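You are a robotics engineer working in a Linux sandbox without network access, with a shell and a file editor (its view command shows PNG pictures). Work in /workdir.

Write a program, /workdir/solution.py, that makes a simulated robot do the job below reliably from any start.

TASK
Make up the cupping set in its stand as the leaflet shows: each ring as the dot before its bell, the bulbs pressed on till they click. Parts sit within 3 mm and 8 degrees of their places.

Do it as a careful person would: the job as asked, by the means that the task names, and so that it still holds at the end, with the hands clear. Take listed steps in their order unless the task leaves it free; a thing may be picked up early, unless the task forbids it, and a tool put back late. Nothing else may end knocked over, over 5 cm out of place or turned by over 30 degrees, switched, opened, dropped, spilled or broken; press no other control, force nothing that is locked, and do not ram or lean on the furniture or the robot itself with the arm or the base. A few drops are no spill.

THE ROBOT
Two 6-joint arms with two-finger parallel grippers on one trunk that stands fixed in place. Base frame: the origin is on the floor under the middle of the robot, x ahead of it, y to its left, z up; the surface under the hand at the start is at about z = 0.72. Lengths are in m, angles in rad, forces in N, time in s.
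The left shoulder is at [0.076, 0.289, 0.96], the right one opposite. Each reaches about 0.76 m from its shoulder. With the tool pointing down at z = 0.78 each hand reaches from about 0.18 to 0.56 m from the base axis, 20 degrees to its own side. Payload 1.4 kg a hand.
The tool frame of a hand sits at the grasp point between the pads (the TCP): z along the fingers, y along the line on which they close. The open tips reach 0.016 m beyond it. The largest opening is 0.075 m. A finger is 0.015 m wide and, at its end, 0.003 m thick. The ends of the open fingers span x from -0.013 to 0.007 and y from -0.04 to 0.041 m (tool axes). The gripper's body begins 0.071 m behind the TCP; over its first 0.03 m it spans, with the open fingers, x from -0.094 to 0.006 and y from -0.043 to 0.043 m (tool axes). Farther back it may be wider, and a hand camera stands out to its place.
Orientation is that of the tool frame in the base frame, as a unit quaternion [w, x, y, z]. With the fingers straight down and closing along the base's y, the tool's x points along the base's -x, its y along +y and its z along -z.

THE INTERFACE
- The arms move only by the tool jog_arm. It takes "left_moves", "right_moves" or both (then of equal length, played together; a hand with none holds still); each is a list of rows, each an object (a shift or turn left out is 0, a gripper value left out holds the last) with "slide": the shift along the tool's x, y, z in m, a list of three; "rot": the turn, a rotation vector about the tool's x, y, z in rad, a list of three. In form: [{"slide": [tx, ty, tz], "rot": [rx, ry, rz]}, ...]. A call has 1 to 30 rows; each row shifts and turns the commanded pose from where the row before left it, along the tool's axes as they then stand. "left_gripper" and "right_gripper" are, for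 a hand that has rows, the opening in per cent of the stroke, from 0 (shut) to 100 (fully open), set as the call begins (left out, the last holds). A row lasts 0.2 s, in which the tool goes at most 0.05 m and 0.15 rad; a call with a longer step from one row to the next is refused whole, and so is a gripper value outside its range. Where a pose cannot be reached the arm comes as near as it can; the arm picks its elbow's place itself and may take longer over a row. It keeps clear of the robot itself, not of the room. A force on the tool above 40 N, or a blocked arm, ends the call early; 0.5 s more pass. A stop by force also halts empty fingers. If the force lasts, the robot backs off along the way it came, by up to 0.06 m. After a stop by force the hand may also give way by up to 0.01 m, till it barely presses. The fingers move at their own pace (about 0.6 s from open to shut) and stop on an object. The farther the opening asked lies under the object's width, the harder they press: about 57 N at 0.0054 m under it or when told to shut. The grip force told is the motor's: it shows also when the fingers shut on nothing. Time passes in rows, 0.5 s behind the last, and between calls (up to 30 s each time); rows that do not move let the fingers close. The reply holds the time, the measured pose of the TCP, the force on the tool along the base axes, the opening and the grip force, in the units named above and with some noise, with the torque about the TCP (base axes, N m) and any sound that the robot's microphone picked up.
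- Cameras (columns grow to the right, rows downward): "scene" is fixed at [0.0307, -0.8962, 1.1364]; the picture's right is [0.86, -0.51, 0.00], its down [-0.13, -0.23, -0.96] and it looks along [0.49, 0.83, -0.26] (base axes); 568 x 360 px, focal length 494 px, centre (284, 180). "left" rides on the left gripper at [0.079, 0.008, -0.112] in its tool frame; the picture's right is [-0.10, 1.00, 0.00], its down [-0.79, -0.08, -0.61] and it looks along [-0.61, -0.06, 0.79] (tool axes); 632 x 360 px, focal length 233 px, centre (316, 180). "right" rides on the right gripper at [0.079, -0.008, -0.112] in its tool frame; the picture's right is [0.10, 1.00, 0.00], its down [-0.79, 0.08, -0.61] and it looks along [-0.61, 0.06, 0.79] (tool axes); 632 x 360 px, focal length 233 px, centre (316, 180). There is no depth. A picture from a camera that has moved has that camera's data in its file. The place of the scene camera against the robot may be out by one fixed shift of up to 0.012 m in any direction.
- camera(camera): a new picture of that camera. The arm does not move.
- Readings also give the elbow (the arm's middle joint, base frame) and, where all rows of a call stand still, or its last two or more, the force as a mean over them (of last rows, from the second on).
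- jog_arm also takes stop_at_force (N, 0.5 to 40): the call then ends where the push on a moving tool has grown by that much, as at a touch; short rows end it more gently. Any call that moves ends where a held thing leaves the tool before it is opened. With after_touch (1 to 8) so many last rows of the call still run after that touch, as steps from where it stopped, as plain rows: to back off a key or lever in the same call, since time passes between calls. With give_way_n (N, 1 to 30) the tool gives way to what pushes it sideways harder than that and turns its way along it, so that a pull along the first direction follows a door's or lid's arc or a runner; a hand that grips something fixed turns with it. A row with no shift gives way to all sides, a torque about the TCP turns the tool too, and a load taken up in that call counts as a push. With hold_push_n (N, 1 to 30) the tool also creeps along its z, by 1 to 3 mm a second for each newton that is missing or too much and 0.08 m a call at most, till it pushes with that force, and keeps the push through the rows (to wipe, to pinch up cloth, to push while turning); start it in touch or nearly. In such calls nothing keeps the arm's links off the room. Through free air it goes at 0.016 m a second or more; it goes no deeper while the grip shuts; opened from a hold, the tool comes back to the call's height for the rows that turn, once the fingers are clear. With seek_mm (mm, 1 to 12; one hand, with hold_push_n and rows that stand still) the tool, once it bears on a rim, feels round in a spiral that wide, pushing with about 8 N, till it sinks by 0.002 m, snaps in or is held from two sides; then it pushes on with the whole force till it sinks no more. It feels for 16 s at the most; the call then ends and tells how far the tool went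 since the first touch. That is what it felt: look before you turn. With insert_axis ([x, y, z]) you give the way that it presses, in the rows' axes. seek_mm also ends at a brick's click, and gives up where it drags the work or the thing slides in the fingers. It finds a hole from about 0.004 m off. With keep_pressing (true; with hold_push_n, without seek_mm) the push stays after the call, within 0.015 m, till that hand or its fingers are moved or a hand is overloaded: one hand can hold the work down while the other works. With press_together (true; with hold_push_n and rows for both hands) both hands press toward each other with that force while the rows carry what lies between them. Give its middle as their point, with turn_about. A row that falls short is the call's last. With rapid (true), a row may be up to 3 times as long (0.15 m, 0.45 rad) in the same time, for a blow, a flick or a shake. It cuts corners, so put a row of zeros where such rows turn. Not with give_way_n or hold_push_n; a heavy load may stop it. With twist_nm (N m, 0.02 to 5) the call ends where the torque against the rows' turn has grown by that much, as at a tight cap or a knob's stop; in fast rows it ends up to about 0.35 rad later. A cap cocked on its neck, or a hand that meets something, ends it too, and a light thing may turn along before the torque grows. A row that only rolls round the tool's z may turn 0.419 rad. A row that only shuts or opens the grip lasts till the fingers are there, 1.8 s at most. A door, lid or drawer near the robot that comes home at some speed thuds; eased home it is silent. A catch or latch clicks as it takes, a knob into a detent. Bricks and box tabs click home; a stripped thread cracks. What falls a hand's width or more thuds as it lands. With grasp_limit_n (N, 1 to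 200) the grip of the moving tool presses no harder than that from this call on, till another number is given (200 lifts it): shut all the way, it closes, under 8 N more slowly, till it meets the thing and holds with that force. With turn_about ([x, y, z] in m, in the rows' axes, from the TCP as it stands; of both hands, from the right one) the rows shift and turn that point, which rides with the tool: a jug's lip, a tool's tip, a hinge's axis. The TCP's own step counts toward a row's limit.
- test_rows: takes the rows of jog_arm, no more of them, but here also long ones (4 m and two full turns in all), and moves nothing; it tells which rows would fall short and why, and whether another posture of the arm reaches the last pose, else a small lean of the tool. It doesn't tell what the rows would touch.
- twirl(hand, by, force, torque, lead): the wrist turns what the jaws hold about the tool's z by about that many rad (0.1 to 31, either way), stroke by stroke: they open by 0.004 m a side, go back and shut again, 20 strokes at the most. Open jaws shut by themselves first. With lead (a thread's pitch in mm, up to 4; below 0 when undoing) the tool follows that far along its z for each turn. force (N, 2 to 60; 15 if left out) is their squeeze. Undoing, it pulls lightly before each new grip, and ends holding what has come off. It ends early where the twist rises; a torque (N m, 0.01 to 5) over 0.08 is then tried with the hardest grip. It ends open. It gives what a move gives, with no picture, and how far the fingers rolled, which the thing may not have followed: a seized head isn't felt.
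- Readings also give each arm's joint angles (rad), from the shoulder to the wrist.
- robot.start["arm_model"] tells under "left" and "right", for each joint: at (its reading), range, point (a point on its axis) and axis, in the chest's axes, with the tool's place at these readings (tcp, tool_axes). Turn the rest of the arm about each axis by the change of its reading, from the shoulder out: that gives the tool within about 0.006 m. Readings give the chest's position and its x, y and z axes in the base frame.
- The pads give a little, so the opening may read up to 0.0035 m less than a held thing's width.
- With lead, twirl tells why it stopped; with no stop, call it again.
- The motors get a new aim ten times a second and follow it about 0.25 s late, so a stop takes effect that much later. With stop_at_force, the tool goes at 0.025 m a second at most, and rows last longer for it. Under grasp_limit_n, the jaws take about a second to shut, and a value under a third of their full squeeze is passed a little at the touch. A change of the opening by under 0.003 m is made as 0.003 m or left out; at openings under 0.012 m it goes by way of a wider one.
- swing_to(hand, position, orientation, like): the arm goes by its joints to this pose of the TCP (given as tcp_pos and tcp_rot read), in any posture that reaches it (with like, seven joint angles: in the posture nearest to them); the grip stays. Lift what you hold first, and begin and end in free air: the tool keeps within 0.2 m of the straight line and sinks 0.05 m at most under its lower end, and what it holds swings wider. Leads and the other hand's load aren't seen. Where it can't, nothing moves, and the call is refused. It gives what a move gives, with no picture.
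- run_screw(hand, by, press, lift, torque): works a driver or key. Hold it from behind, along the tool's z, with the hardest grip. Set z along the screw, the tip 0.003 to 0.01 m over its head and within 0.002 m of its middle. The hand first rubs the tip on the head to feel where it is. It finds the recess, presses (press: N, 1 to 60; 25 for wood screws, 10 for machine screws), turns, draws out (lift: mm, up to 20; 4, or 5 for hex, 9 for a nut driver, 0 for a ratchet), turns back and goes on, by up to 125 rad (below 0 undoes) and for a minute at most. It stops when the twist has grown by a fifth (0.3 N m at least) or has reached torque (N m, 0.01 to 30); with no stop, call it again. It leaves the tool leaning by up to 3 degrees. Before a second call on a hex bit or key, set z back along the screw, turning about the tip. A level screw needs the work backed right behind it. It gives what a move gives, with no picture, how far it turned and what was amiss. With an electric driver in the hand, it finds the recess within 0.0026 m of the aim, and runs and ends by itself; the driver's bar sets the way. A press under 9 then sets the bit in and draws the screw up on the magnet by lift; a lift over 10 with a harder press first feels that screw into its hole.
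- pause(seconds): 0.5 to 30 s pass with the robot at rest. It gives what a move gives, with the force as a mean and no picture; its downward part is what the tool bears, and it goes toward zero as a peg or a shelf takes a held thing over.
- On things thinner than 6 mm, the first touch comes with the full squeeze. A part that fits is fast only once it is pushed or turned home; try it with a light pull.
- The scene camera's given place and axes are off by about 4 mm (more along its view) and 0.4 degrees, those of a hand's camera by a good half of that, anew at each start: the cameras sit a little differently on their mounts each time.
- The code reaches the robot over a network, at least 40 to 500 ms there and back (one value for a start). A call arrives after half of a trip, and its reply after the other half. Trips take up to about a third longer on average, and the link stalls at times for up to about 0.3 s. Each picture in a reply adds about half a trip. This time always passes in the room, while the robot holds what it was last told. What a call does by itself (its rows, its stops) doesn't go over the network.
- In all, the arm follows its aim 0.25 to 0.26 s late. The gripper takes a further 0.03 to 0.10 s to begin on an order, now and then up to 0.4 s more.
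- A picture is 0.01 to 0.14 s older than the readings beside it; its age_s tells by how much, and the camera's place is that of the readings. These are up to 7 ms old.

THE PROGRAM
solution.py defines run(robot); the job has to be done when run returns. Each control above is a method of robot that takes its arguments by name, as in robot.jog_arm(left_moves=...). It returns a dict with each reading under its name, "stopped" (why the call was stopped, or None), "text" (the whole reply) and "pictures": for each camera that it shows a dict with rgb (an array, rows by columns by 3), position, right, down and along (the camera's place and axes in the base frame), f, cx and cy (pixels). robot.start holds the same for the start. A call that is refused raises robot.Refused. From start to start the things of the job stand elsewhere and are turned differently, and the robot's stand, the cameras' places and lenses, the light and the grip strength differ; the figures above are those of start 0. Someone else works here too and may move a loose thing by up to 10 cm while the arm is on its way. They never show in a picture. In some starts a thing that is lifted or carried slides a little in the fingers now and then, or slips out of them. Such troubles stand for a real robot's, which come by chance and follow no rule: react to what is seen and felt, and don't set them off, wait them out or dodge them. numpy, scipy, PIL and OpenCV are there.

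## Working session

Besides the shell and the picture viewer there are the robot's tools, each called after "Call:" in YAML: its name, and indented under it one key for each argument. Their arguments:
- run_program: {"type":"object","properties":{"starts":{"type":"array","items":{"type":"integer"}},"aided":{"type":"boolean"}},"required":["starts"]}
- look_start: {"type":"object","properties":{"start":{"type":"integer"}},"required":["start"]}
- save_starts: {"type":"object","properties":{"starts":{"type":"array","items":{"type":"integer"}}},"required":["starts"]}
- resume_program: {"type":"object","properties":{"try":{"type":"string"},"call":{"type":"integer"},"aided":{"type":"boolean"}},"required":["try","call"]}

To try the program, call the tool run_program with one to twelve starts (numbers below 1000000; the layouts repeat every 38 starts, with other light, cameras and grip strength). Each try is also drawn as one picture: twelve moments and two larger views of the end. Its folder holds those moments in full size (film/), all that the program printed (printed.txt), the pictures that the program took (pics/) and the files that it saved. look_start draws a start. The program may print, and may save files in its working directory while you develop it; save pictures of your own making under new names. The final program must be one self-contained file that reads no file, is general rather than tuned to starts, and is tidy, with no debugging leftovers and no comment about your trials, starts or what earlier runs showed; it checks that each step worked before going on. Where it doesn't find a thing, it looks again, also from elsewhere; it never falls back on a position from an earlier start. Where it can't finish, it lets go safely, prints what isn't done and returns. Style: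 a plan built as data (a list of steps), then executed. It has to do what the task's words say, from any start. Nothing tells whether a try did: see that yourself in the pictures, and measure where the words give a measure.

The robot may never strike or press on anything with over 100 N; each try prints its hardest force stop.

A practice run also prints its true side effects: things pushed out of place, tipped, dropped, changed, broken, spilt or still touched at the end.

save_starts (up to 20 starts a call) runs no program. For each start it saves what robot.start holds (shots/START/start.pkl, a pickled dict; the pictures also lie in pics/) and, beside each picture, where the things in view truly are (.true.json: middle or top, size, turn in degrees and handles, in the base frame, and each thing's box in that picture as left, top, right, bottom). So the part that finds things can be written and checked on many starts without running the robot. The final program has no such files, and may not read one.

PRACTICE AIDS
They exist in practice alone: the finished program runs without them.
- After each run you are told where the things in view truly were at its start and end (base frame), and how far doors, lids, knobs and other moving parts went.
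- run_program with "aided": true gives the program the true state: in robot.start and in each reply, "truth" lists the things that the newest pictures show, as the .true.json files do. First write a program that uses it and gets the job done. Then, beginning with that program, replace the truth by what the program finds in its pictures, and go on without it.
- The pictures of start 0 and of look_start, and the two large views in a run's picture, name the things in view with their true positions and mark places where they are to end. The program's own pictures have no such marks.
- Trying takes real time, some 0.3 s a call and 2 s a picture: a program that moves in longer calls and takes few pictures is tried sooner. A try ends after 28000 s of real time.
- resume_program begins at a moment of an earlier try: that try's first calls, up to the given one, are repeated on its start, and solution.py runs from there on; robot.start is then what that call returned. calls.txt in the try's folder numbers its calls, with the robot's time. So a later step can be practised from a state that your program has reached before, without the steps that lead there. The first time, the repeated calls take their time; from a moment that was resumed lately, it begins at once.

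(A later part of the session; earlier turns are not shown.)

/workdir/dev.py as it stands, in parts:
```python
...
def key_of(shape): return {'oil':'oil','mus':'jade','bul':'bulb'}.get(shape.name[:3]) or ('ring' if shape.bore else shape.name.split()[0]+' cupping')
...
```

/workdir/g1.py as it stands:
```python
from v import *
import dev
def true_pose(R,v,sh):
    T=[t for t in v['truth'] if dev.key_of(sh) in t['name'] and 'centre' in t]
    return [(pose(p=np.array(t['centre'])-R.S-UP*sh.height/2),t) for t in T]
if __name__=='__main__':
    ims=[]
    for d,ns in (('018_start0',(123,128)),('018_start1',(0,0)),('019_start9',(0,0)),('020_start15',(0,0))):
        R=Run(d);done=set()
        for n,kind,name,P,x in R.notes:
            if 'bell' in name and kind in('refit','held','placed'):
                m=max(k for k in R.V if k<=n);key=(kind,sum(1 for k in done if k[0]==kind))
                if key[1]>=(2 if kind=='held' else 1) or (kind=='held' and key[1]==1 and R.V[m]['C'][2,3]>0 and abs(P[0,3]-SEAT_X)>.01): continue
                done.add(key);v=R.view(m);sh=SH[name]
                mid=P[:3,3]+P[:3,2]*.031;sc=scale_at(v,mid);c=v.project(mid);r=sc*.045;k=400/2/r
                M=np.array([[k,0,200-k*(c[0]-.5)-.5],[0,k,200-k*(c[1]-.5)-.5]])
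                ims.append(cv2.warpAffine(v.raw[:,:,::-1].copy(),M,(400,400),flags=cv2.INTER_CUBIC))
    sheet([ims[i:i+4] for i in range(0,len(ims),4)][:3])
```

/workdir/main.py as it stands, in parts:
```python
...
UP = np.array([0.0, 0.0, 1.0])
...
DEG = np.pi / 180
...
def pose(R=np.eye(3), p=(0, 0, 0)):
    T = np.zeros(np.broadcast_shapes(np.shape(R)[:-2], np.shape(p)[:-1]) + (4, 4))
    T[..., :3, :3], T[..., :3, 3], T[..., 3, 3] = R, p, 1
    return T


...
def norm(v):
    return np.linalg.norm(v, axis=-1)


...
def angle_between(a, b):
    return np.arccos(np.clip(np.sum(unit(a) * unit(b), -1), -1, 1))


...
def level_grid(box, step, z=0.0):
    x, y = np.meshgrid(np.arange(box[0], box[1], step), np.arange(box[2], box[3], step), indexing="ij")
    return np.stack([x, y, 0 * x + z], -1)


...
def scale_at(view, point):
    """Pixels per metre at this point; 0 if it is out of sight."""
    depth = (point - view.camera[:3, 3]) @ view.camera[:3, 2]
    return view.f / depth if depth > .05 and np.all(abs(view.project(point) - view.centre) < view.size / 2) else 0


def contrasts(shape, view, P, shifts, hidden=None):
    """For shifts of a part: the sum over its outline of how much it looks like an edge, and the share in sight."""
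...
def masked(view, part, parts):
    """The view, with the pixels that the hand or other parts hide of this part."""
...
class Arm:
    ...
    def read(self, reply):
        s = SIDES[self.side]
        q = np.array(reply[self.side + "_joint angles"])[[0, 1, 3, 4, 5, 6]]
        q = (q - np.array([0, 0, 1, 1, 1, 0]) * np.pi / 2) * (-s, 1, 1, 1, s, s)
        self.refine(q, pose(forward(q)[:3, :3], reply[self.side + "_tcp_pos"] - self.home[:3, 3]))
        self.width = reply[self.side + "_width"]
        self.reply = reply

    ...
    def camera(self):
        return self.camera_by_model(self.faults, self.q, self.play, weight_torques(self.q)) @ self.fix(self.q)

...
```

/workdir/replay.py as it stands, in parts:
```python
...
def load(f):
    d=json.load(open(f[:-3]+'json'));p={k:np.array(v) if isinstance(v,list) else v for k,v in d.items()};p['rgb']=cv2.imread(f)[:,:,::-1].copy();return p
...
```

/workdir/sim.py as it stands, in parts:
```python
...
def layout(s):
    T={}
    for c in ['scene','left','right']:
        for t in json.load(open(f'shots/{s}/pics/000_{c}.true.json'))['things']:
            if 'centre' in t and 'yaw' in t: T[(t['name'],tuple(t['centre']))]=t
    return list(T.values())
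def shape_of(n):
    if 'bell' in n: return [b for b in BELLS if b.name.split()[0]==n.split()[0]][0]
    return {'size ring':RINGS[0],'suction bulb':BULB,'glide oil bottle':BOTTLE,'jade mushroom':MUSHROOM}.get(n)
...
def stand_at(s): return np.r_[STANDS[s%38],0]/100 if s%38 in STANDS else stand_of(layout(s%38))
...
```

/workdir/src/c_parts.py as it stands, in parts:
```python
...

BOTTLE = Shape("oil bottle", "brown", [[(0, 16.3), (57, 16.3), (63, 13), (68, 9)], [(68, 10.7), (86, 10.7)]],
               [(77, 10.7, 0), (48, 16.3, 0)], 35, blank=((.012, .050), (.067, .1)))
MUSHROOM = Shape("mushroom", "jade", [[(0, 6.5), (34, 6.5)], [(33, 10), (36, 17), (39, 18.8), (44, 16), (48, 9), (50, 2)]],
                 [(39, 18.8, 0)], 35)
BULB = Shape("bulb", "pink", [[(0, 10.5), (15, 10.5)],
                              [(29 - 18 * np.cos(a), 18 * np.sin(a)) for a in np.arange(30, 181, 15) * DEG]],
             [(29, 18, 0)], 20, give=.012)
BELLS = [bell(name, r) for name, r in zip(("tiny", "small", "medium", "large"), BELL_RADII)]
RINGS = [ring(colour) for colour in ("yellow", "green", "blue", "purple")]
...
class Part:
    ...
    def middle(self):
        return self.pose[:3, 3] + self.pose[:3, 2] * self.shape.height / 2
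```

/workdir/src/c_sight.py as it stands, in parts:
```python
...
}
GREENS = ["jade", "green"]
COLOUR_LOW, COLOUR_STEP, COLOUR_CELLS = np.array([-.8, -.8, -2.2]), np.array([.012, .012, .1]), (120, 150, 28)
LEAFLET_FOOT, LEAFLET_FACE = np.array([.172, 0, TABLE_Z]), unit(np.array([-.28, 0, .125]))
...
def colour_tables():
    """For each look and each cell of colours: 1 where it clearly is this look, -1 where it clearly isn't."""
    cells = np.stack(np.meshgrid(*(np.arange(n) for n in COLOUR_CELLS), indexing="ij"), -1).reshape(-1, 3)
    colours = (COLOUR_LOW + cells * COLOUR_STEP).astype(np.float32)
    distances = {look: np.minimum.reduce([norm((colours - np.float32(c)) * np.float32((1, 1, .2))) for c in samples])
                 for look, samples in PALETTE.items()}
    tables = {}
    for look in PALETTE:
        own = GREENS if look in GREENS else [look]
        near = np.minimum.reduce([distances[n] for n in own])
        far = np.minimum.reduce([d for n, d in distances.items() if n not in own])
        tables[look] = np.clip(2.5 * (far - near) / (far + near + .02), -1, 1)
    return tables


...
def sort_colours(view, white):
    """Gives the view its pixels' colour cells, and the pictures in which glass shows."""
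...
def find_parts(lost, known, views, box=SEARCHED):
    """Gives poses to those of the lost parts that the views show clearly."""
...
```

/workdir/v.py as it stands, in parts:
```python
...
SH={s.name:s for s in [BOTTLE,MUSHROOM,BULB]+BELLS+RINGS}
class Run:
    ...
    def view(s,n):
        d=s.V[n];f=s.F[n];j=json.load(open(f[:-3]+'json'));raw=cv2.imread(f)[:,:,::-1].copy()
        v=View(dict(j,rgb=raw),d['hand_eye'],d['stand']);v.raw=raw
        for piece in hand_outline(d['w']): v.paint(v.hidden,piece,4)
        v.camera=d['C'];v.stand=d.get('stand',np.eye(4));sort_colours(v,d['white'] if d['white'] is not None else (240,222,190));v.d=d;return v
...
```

```bash
cd /workdir && python - <<'E'
s=open('src/c_parts.py').read()
s=s.replace("[[(0, 16.3), (57, 16.3), (63, 13), (68, 9)]","[[(0, 14), (2.5, 16), (57, 16), (63, 13), (68, 9)]").replace("(48, 16.3, 0)","(48, 16, 0)")
s=s.replace("(44, 16), (48, 9), (50, 2)","(44, 16.6), (48, 11), (50, 4)")
open('src/c_parts.py','w').write(s)
s=open('src/c_sight.py').read()
s=s.replace('''GREENS = ["jade", "green"]
''','''ALIKE = {"jade": ["green"], "green": ["jade"], "brown": ["dark"]}
''').replace("own = GREENS if look in GREENS else [look]","own = [look] + ALIKE.get(look, [])")
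open('src/c_sight.py','w').write(s)
E
python build.py; cat > c6.py <<'E'
from v import *
from sim import layout,shape_of,stand_at
import time
def views_of(s):
    if '_' in s:
        R=Run(s);ns=sorted(R.V)[:14];V=[R.view(n) for n in ns];T={}
        for n in ns:
            for t in R.V[n]['truth']:
                if shape_of(t['name']): T[t['name'],tuple(np.round(np.array(t['centre'])/.03))]=(shape_of(t['name']),np.array(t['centre'])-R.S,t['tilt'])
        return V,list(T.values())
    V,A=pickle.load(open(f'tmp/survey_{s}.pkl','rb'))
    for v in V: v.stand=np.eye(4)
    for half in (V[:7],V[7:]):
        W=[w for w in map(board_colour,half) if w is not None]
        for v in half: v.maps={};v.in_hand=False;sort_colours(v,np.median(W,0))
    return V,[(shape_of(t['name']),np.array(t['centre'])-stand_at(int(s)),t['tilt']) for t in layout(int(s)) if shape_of(t['name'])]
def all_parts(): return [Part(x) for x in [BOTTLE,MUSHROOM]+BELLS+RINGS+[BULB]*4]
if __name__=='__main__':
  for s in sys.argv[1:] or '4 7 9 13 16 18 20 22 24 26 31 018_start0 018_start1 019_start9 019_start15'.split():
    V,T=views_of(s);P=all_parts();t=time.time();F=find_parts(P,[],V);out=[]
    for p in P:
        if p.pose is None: out.append(p.shape.name+' LOST');continue
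        same=[x for x in T if x[0] is p.shape or (p.shape.bore and x[0].bore)]
        if not same: out.append('%s ?%.2f'%(p.shape.name[:4],p.score));continue
        _,c,tilt=min(same,key=lambda x:norm(x[1]-p.middle()));d=(p.middle()-c)*1000;tl=angle_between(p.pose[:3,2],UP)/DEG
        if norm(d)>(8 if p.shape is BULB else 2.5) or abs(tl-tilt)>12 or p.score<.5 or p.shape is BOTTLE: out.append('%s %.2f(%.0f,%.0f,%.0f|%d/%d)'%(p.shape.name[:4],p.score,*d,tl,tilt))
    false=['%.2f %s %.2f %.2f t%d'%(sc,f.shape.name[:4],*f.middle()[:2],angle_between(f.pose[:3,2],UP)/DEG) for sc,f in F if min(norm(f.middle()-x[1]) for x in T)>.025 and sc>.25]
    print(s,'%.0fs'%(time.time()-t),' '.join(out),'FALSE',sorted(set(false))[::-1][:2],flush=True)
E
(python c6.py 4 7 9 13 16 18 20 22 > tmp/o1.txt &  python c6.py 24 26 31 018_start0 018_start1 019_start9 019_start15 > tmp/o2.txt; wait); cat tmp/o1.txt tmp/o2.txt
```

```text
4 12s oil  0.57(-0,-0,-0|0/0) mush 0.45(0,0,-0|0/0) FALSE ['0.28 medi 0.17 0.23 t103']
7 12s oil  0.60(0,-0,-0|0/0) mush 0.45(1,0,-0|0/0) FALSE ['0.38 yell -0.12 -0.32 t20', '0.37 purp -0.06 -0.38 t27']
9 13s oil  0.58(-0,-0,0|0/0) FALSE ['0.41 purp -0.06 -0.38 t30']
13 13s oil  0.49(-0,-0,0|0/0) FALSE ['0.41 purp -0.06 -0.38 t28', '0.40 purp -0.06 -0.38 t27']
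16 13s oil  0.58(1,-1,0|0/0) FALSE ['0.42 purp -0.06 -0.38 t31', '0.41 yell -0.06 -0.34 t28']
18 13s oil  0.60(0,-1,-0|0/0) FALSE ['0.50 purp -0.06 -0.38 t39', '0.44 yell -0.06 -0.34 t38']
20 13s oil  0.62(-0,-0,0|0/0) purp 0.46(-0,-0,-0|0/0) FALSE ['0.39 purp -0.06 -0.38 t30', '0.38 purp -0.06 -0.38 t29']
22 13s oil  0.58(-0,-0,-0|0/0) FALSE ['0.41 yell -0.12 -0.32 t28', '0.40 purp -0.06 -0.38 t32']
24 12s oil  0.46(1,-1,0|0/0) FALSE ['0.45 purp -0.12 -0.36 t32', '0.43 purp -0.06 -0.38 t30']
26 14s oil  0.46(-0,-0,-0|0/0) bulb 0.64(4,1,-2|4/57) FALSE ['0.48 purp -0.12 -0.36 t44', '0.38 purp -0.06 -0.38 t28']
31 13s oil  0.68(-0,-1,-0|0/0) bulb 0.86(-2,-0,2|89/74) FALSE ['0.41 yell -0.06 -0.34 t44', '0.39 yell -0.06 -0.34 t42']
018_start0 13s oil  0.44(0,-0,0|0/0) mush 0.48(0,0,-0|0/0) FALSE ['0.48 purp -0.06 -0.38 t27', '0.46 purp -0.12 -0.36 t23']
018_start1 12s oil  0.42(-0,-0,0|0/0) FALSE ['0.43 yell -0.12 -0.32 t27', '0.40 yell -0.11 -0.32 t28']
019_start9 12s oil  0.59(-0,-1,0|0/0) FALSE ['0.41 larg 0.01 -0.25 t107', '0.34 purp -0.06 -0.38 t30']
019_start15 13s oil  0.51(-0,-0,0|0/0) mush 0.48(-0,-1,-0|0/0) FALSE ['0.40 yell -0.06 -0.34 t27', '0.38 yell -0.06 -0.34 t27']
```

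```bash
cd /workdir && cat > g7.py <<'E'
from g1 import *
import collections
for d in ('018_start1','019_start1','020_start1'):
    R=Run(d);last=None
    for n,w in R.V.items():
        for t in w['truth']:
            if 'bulb' in t['name'] and t['centre'][1]>.3 and tuple(t['centre'])!=last:
                last=tuple(t['centre']);print(d,n,[c[2]['time'] for c in R.calls[:n] if 'time' in c[2]][-1],last,t['tilt'],t['yaw'])
out=collections.defaultdict(list)
for d in ('018_start0','018_start1','019_start9','020_start15'):
    R=Run(d)
    for n,kind,name,P0,x in R.notes:
        if kind!='refit': continue
        w=R.V[max(k for k in R.V if k<=n)];v=R.view(w['n']);parts=[Part(SH[a],P,pl) for a,P,pl in w['parts']]
        for p in parts:
            if p.pose is None or p.placed or not scale_at(v,p.middle()): continue
            T=[t for t in w['truth'] if dev.key_of(p.shape) in t['name']]
            if not T or min(norm(t['centre']-R.S-p.middle()) for t in T)>.004: continue
            dist=norm(v.camera[:3,3]-p.middle())
            sh=level_grid((-.004,.005,-.004,.005),.002).reshape(-1,3)
            c,share=contrasts(p.shape,v,p.pose,sh,masked(v,p,parts)[1]);k=np.argmax(c)
            if share[k]>.6 and dist<.33: out[p.shape.look].append(c[k]/share[k])
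for k,a in out.items(): print(k,len(a),np.percentile(a,(0,2,10,50))*100)
E
python g7.py
```

```text
018_start1 4 12.1 (0.422, 0.333, 0.744) 75 -172.0
018_start1 76 224.5 (0.43, 0.419, 0.739) 113 -99.0
019_start1 4 12.1 (0.422, 0.333, 0.744) 75 -172.0
019_start1 43 124.0 (0.425, 0.414, 0.739) 112 -120.0
019_start1 45 126.1 (0.43, 0.42, 0.739) 113 -99.0
020_start1 4 12.1 (0.422, 0.333, 0.744) 75 -172.0
020_start1 43 121.1 (0.431, 0.419, 0.739) 113 -99.0
brown 10 [57.9 58.6 61.3 70.7]
jade 8 [37.1 42.9 66.4 90.7]
glass 65 [46.3 51.6 60.2 68.5]
green 7 [91.8 92.6 95.9 99.6]
blue 7 [86.3 87.2 90.7 95.7]
purple 15 [88.5 88.7 89.5 96.2]
pink 29 [73.5 80.1 87.2 97.4]
yellow 8 [91.7 92.6 96.5 99.9]
```

```bash
cd /workdir && ls && wc -l src/*.py
```

```text
__pycache__
ba.py
build.py
c1.py
c2.py
c3.py
c4.py
c5.py
c6.py
c7.py
dbg.py
dev.py
e19.py
e20.py
exp.py
fing.py
g1.py
g2.py
g3.py
g4.py
g5.py
g6.py
g7.py
kin.py
kin0.py
l1.py
l2.py
lay.py
main.py
mont.py
p0.py
p1.py
pics
replay.py
runs
shots
sim.py
solution.py
src
src_013
start0
t1.py
t10.py
t11.py
t12.py
t13.py
t14.py
t15.py
t16.py
t17.py
t17b.py
t18.py
t2.py
t3.py
t4.py
t5.py
t6.py
t7.py
t8.py
t9.py
tmp
trk0.py
up.py
v.py
  148 src/a_geom.py
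  217 src/b_pic.py
   69 src/c_parts.py
  339 src/c_sight.py
   69 src/d_hand.py
  242 src/e_arm.py
  235 src/f_plan.py
  264 src/g_job.py
  107 src/h_steps.py
 1690 total
```

```bash
cd /workdir && cat src/a_geom.py src/b_pic.py
```

```text
import copy
import functools
import itertools
from dataclasses import dataclass

import cv2
import numpy as np
from scipy.optimize import linear_sum_assignment
from scipy.spatial.transform import Rotation

# ---------------------------------------------------------------- poses

UP = np.array([0.0, 0.0, 1.0])
DOWN = np.diag([-1.0, 1.0, -1.0])  # tool axes with the fingers straight down
DEG = np.pi / 180


def turn(axis, angle):
    """Rotation matrices about axis 0, 1 or 2, for one angle or an array of them."""
    c, s = np.cos(angle), np.sin(angle)
    i, j = (axis + 1) % 3, (axis + 2) % 3
    R = np.zeros(np.shape(angle) + (3, 3))
    R[..., axis, axis] = 1
    R[..., i, i] = R[..., j, j] = c
    R[..., j, i], R[..., i, j] = s, -s
    return R


def pose(R=np.eye(3), p=(0, 0, 0)):
    T = np.zeros(np.broadcast_shapes(np.shape(R)[:-2], np.shape(p)[:-1]) + (4, 4))
    T[..., :3, :3], T[..., :3, 3], T[..., 3, 3] = R, p, 1
    return T


def shifted(T, shift):
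    return pose(T[..., :3, :3], T[..., :3, 3] + shift)


def inv(T):
    return np.linalg.inv(T)


def from_twist(v):
    return pose(Rotation.from_rotvec(v[3:]).as_matrix(), v[:3])


def to_twist(T):
    return np.r_[T[:3, 3], Rotation.from_matrix(T[:3, :3]).as_rotvec()]


def carry(T, points):
    return points @ np.swapaxes(T[..., :3, :3], -1, -2) + T[..., None, :3, 3]


def in_frame(T, points):
    return (points - T[:3, 3]) @ T[:3, :3]


def norm(v):
    return np.linalg.norm(v, axis=-1)


def unit(v):
    return v / (norm(v)[..., None] + 1e-12)


def angle_between(a, b):
    return np.arccos(np.clip(np.sum(unit(a) * unit(b), -1), -1, 1))


def tool_pose(p, heading, tilt):
    """Fingers leaning from straight down towards `heading` by `tilt`, closing on a level line."""
    return pose(turn(2, heading) @ turn(1, -tilt) @ DOWN, p)


def moved(P, pivot, change):
    """The pose shifted, and turned about the pivot, along the axes that it is given in."""
    R = Rotation.from_rotvec(change[3:]).as_matrix()
    return pose(R @ P[:3, :3], R @ (P[:3, 3] - pivot) + pivot + change[:3])


def difference(goal, T):
    return np.r_[goal[:3, 3] - T[:3, 3], to_twist(goal @ inv(T))[3:]]


# ---------------------------------------------------------------- the arm's chain
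# Angles are counted from the posture with a square elbow and the fingers down. The chain starts
# on the first joint's axis at the height of the shoulder.

JOINT_AXES = (2, 1, 1, 1, 0, 2)
LINKS = np.array([(0, 0, 0), (.02, 0, 0), (0, 0, .264), (.245, 0, .06), (0, 0, -.0739), (0, 0, 0)])
FLANGE = pose(DOWN, (-.044, 0, -.1664))
LOW = np.array([-2.5, -1.535, -1.535, -3.106, -1.53, -2.059])
HIGH = np.array([2.5, 2.059, 1.483, -.035, 1.53, 2.059])
STIFFNESS = np.array([80, 75, 80, 12, 12, 12])  # N m per rad
MASSES = ((1.3, (0, 0, .13)), (1.0, (.12, 0, .05)), (.45, (0, 0, -.04)), (.4, (0, 0, 0)), (.7, (0, 0, -.06)))


def chain(q):
    """The frames of the six joints and of the tool."""
    frames, T = [], np.eye(4)
    for j, axis in enumerate(JOINT_AXES):
        T = T @ pose(turn(axis, q[..., j]), LINKS[j])
        frames.append(T)
    return frames + [T @ FLANGE]


def forward(q):
    return chain(q)[-1]


def jacobian(q):
    """The tool's shift and turn per joint angle, in the chain's base axes."""
    frames = chain(q)
    axes = np.array([F[:3, a] for F, a in zip(frames, JOINT_AXES)])
    levers = frames[-1][:3, 3] - np.array([F[:3, 3] for F in frames[:6]])
    return np.hstack([np.cross(axes, levers), axes]).T


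def backward(T):
    """Joint angles with the elbow up for tool poses; NaN where out of reach."""
    R = T[..., :3, :3]
    wrist = T[..., :3, 3] - .044 * R[..., 0] - .1664 * R[..., 2]
    swing = np.arctan2(wrist[..., 1], wrist[..., 0])
    Q = turn(2, -swing) @ R @ DOWN
    pitch = np.arctan2(Q[..., 0, 2], Q[..., 2, 2])
    x = norm(wrist[..., :2]) + .0739 * np.sin(pitch) - .02
    z = wrist[..., 2] + .0739 * np.cos(pitch)
    upper, fore = .264, np.hypot(.245, .06)
    c = (x * x + z * z - upper ** 2 - fore ** 2) / (2 * upper * fore)
    elbow = np.where(abs(c) < 1, np.arccos(np.clip(c, -1, 1)), np.nan)
    shoulder = np.arctan2(x, z) - np.arctan2(fore * np.sin(elbow), upper + fore * c)
    elbow = elbow - np.arctan2(.245, .06)
    return np.stack([swing, shoulder, elbow, pitch - shoulder - elbow,
                     -np.arcsin(np.clip(Q[..., 1, 2], -1, 1)), np.arctan2(Q[..., 1, 0], Q[..., 1, 1])], -1)


def weight_torques(q):
    frames = chain(q)
    torques = np.zeros(q.shape)
    for k, (mass, centre) in enumerate(MASSES, 1):
        at = frames[k][..., :3, :3] @ np.array(centre, float) + frames[k][..., :3, 3]
        for j in range(1, k + 1):
            moment = np.cross(at - frames[j][..., :3, 3], -9.81 * mass * UP)
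            torques[..., j] += np.sum(moment * frames[j][..., :3, JOINT_AXES[j]], -1)
    return torques


# ---------------------------------------------------------------- the stand and its board
# The world frame has its origin on the floor under the stand's place on the board, x towards its back row.
# The board is fixed. The stand may slide, so it has a pose of its own.

TABLE_Z, BOARD_Z, STAND_Z = .720, .728, .752
STAND = (-.068, .068, -.135, .135)
BOARD = (-.150, .160, -.250, .250)
PEGS = (-.123, -.101, -.225, .225)  # a row of low pegs on the board
SEAT_X, DOT_X, DOT_RADIUS, SEAT_DEPTH = -.022, -.059, .005, .007
SEAT_Y = (.108, .047, -.021, -.096)
BELL_RADII = (.015, .019, .023, .027)
BOTTLE_HOLE, MUSHROOM_HOLE = (.044, .070, .0168), (.044, -.060, .0068)


def inside(box, p, margin=0.0):
    return ((p[..., 0] > box[0] - margin) & (p[..., 0] < box[1] + margin)
            & (p[..., 1] > box[2] - margin) & (p[..., 1] < box[3] + margin))


def ground(p, stand):
    return np.where(inside(STAND, in_frame(stand, p)), STAND_Z, np.where(inside(BOARD, p), BOARD_Z, TABLE_Z))


def circle(count):
    t = (np.arange(count) + .5) * 2 * np.pi / count
    return np.c_[np.cos(t), np.sin(t), 0 * t]


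def landmark_edges():
    """Points on the edges of the stand and the board, with their outward direction and kind."""
    points, outward, kinds = [], [], []

    def add(p, out, kind):
        points.append(p)
        outward.append(np.broadcast_to(out, p.shape))
        kinds.extend([kind] * len(p))

    for (x0, x1, y0, y1), z, kind, step in ((STAND, STAND_Z, "stand", .006), (BOARD, BOARD_Z, "board", .008)):
        corners = np.array([(x0, y0, z), (x1, y0, z), (x1, y1, z), (x0, y1, z)])
        for a, b in zip(corners, np.roll(corners, -1, 0)):
            share = np.linspace(0, 1, int(norm(b - a) / step))[1:-1, None]
            add(a + share * (b - a), np.cross(unit(b - a), UP), kind)
    for y, radius in zip(SEAT_Y, BELL_RADII):
        add((SEAT_X, y, STAND_Z) + (radius + .0003) * circle(30), circle(30), "hole")
        add((DOT_X, y, STAND_Z) + DOT_RADIUS * circle(12), circle(12), "dot")
    for x, y, radius in (BOTTLE_HOLE, MUSHROOM_HOLE):
        add((x, y, STAND_Z) + radius * circle(24), circle(24), "hole")
    return np.vstack(points), np.vstack(outward), np.array(kinds)


EDGE_POINTS, EDGE_OUTWARD, EDGE_KINDS = landmark_edges()


# ---------------------------------------------------------------- pictures

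class View:
    """A picture of a hand's camera, with the poses of the camera and the stand and the pixels that the hand hides."""

    def __init__(self, picture, camera, stand):
        self.rgb = cv2.GaussianBlur(picture["rgb"].astype(np.float32), (0, 0), .6)
        self.f, self.centre = picture["f"], np.array([picture["cx"], picture["cy"]])
        self.size = np.array(self.rgb.shape[1::-1])
        self.camera, self.stand = camera, stand
        self.hidden = np.zeros(self.rgb.shape[:2], np.uint8)
        self.maps, self.in_hand = {}, False

    def project(self, points, camera=None):
        camera = self.camera if camera is None else camera
        c = (points - camera[:3, 3]) @ camera[:3, :3]
        return c[..., :2] / np.maximum(c[..., 2:], 1e-3) * self.f + self.centre

    def sample(self, image, pixels):
        flat = np.clip(pixels.reshape(-1, 2) - .5, -10, 5000).astype(np.float32)
        padded = np.resize(flat, (len(flat) // 1000 + 1, 1000, 2))
        values = cv2.remap(image, padded, None, cv2.INTER_LINEAR, borderMode=cv2.BORDER_REPLICATE)
        return values.reshape(-1, *image.shape[2:])[:len(flat)].reshape(pixels.shape[:-1] + image.shape[2:])

    def open_at(self, pixels, hidden=None):
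        within = np.all((pixels > 3) & (pixels < self.size - 3), -1)
        index = np.clip(pixels, 0, self.size - 1).astype(int)
        return within & ((self.hidden if hidden is None else hidden)[index[..., 1], index[..., 0]] == 0)

    def paint(self, mask, points, margin):
        """Marks the convex outline of the points, grown by `margin` pixels."""
        ahead = (points - self.camera[:3, 3]) @ self.camera[:3, 2] > .01
        if ahead.sum() > 2:
            hull = cv2.convexHull(np.clip(self.project(points[ahead]), -3000, 3000).astype(np.int32))
            cv2.fillConvexPoly(mask, hull, 1)
            cv2.polylines(mask, [hull], True, 1, 2 * margin + 1)

    def behind_stand(self, points):
        points = in_frame(self.stand, points)
        ray = in_frame(self.stand, self.camera[:3, 3]) - points
        share = (STAND_Z - points[..., 2:]) / ray[..., 2:]
        blocked = inside(STAND, points + share * ray, .001) | inside(STAND, points + share / 2 * ray)
        return blocked & (share[..., 0] > 0)

    def across(self, points, along, out, camera):
        """Where edge points show, and the directions in the picture that cross the edge outwards."""
        pixels = self.project(points, camera)
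        normals = unit(self.project(points + 1e-4 * along, camera) - pixels)[:, ::-1] * (1, -1)
        outward = np.sum((self.project(points + 1e-4 * out, camera) - pixels) * normals, 1)
        return pixels, normals * np.where(outward < 0, -1, 1)[:, None]

    def profiles(self, image, pixels, normals, reach):
        """Values across edges, from inside to outside, in steps of half a pixel."""
        steps = np.arange(-reach - 1, reach + 1.01, .5)
        across = pixels[:, None] + steps[:, None] * normals[:, None]
        along = (normals[:, ::-1] * (1, -1))[:, None]
        return sum(self.sample(image, across + k * along) for k in (-1, 0, 1)) / 3


def strongest(response, reach, least):
    """Where each row of edge responses peaks, in pixels from its middle, and whether it does."""
    steps = np.linspace(-reach, reach, response.shape[1])
    best = np.clip(np.argmax(response * np.exp(-.3 * (steps / reach) ** 2), 1), 1, len(steps) - 2)
    a, b, c = (response[np.arange(len(best)), best + k] for k in (-1, 0, 1))
    return steps[best] + .25 * (a - c) / np.minimum(a - 2 * b + c, -1e-6), (b >= a) & (b >= c) & (b > least)


def robust_fit(misses, start, information, scale, rounds=3):
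    """Gauss-Newton fit of small changes to edge misses in pixels, with a prior at zero.

    Returns the changes, the misses left and the information that the edges alone give."""
    x = np.array(start, float)
    for _ in range(rounds):
        r = misses(x)
        J = np.array([misses(x + 1e-5 * e) - r for e in np.eye(len(x))]).T / 1e-5
        weights = 1 / (1 + (r / scale) ** 2) ** 2 / max(scale, .7) ** 2
        H = J.T @ (J * weights[:, None])
        x = x - np.linalg.solve(H + information, J.T @ (weights * r) + information @ x)
    return x, misses(x), H


@dataclass
class Sighting:
    camera: np.ndarray
    stand: np.ndarray
    information: np.ndarray  # on the camera's pose, from the edges alone
    fitting: int  # edge points
    in_sight: int

    def good(self):
        return self.fitting > max(25, .5 * self.in_sight)


def track_stand(view, camera, spread, reaches, hidden=None, stand=None, slide=1e-6):
    """Fits the poses of the camera and the stand to the edges of the stand and the board.

    `spread` is the covariance of `camera`, and the stand may be some `slide` metres off its pose."""
    view = copy.copy(view)
    view.camera, view.stand = camera, view.stand if stand is None else stand
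    prior = np.diag(np.r_[np.zeros(6), np.array([slide, slide, 8 * slide]) ** -2])
    prior[:6, :6] = inv(spread)
    on_board = EDGE_KINDS[:, None] == "board"

    def stand_for(x):
        return view.stand @ pose(turn(2, x[8]), (x[6], x[7], 0))

    def points_for(x):
        return np.where(on_board, EDGE_POINTS, carry(stand_for(x), EDGE_POINTS))

    x, H, fitting, chosen = np.zeros(9), np.zeros((9, 9)), 0, []
    outward = np.where(on_board, EDGE_OUTWARD, EDGE_OUTWARD @ view.stand[:3, :3].T)
    facing = np.sum(unit(camera[:3, 3] - points_for(x)) * outward, 1)
    usable = ~((EDGE_KINDS == "hole") & (facing > -.15)) & ~(view.behind_stand(EDGE_POINTS) & on_board[:, 0])
    for reach in reaches:
        now = camera @ from_twist(x[:6])
        chosen = np.flatnonzero(usable & view.open_at(view.project(points_for(x), now), hidden))
        if len(chosen) < 12:
            return Sighting(camera, view.stand, np.zeros((6, 6)), 0, len(chosen))
        pixels, normals = view.across(points_for(x)[chosen], np.cross(UP, outward[chosen]), outward[chosen], now)
        values = view.profiles(view.rgb, pixels, normals, reach)
        step = (values[:, 4:] - values[:, :-4]) / (values.mean(1, keepdims=True) + 15)
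        light, kind = step.mean(2), EDGE_KINDS[chosen, None]
        response = np.select([kind == "dot", kind == "hole", (kind == "board") | (facing[chosen, None] > .1)],
                             [1.5 * norm(step - light[..., None]), light, -light], step[..., 2])
        offsets, found = strongest(response, reach, .06)
        which, normals, seen = chosen[found], normals[found], (pixels + offsets[:, None] * normals)[found]
        x, left, H = robust_fit(
            lambda v: np.sum((view.project(points_for(v)[which], camera @ from_twist(v[:6])) - seen) * normals, 1),
            x, prior, reach / 3)
        fitting = int(np.sum(abs(left) < .8))
    return Sighting(camera @ from_twist(x[:6]), stand_for(x), H[:6, :6], fitting, len(chosen))


def wood_scores(view, camera, points, cell):
    """For a level grid of points, how much each looks like the stand's middle: wood with a pale rim all round."""
    pixels = view.project(points, camera)
    seen = view.open_at(pixels).astype(np.float32)
    rgb = view.sample(view.rgb, pixels) + 10
    warmth = np.log(rgb[..., 0] / rgb[..., 2]) * seen

    def mean(x, y, depth, width):
        size, shift = (int(width / cell), int(depth / cell)), (-round(x / cell), -round(y / cell))
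        share = np.roll(cv2.blur(seen, size), shift, (0, 1))
        return np.where(share > .25, np.roll(cv2.blur(warmth, size), shift, (0, 1)) / (share + 1e-6), np.nan)

    wood = np.stack([mean(x, y, .06, .09) for x in (-.034, .034) for y in (-.088, 0, .088)])
    rim = np.stack([mean(-.1, 0, .03, .26), mean(.1, 0, .03, .26), mean(0, -.16, .13, .03), mean(0, .16, .13, .03)])
    contrast = np.nan_to_num(wood[:, None] - rim[None], nan=0)
    return np.minimum(contrast, .7).mean((0, 1)) + .3 * contrast.min((0, 1))


def stand_candidates(view, centre, yaws, nods):
    """Likely poses of the camera against the stand, the best first. The stand is looked for around `centre`."""
    cell, found = .006, []
    grid = np.stack(np.meshgrid(np.arange(-.3, .3, cell), np.arange(-.5, .5, cell), [0], indexing="ij"), -1)[:, :, 0]
    for yaw, nod in itertools.product(yaws, nods):
        camera = view.camera @ pose(turn(0, nod))
        points = grid @ turn(2, yaw).T + (*centre, STAND_Z - .006)
        scores = wood_scores(view, camera, points, cell)
        best = np.unravel_index(np.argmax(scores), scores.shape)
        found.append((scores[best], inv(pose(turn(2, yaw), points[best] * (1, 1, 0))) @ camera))
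    return [camera for _, camera in sorted(found, key=lambda f: -f[0])[:8]]
```

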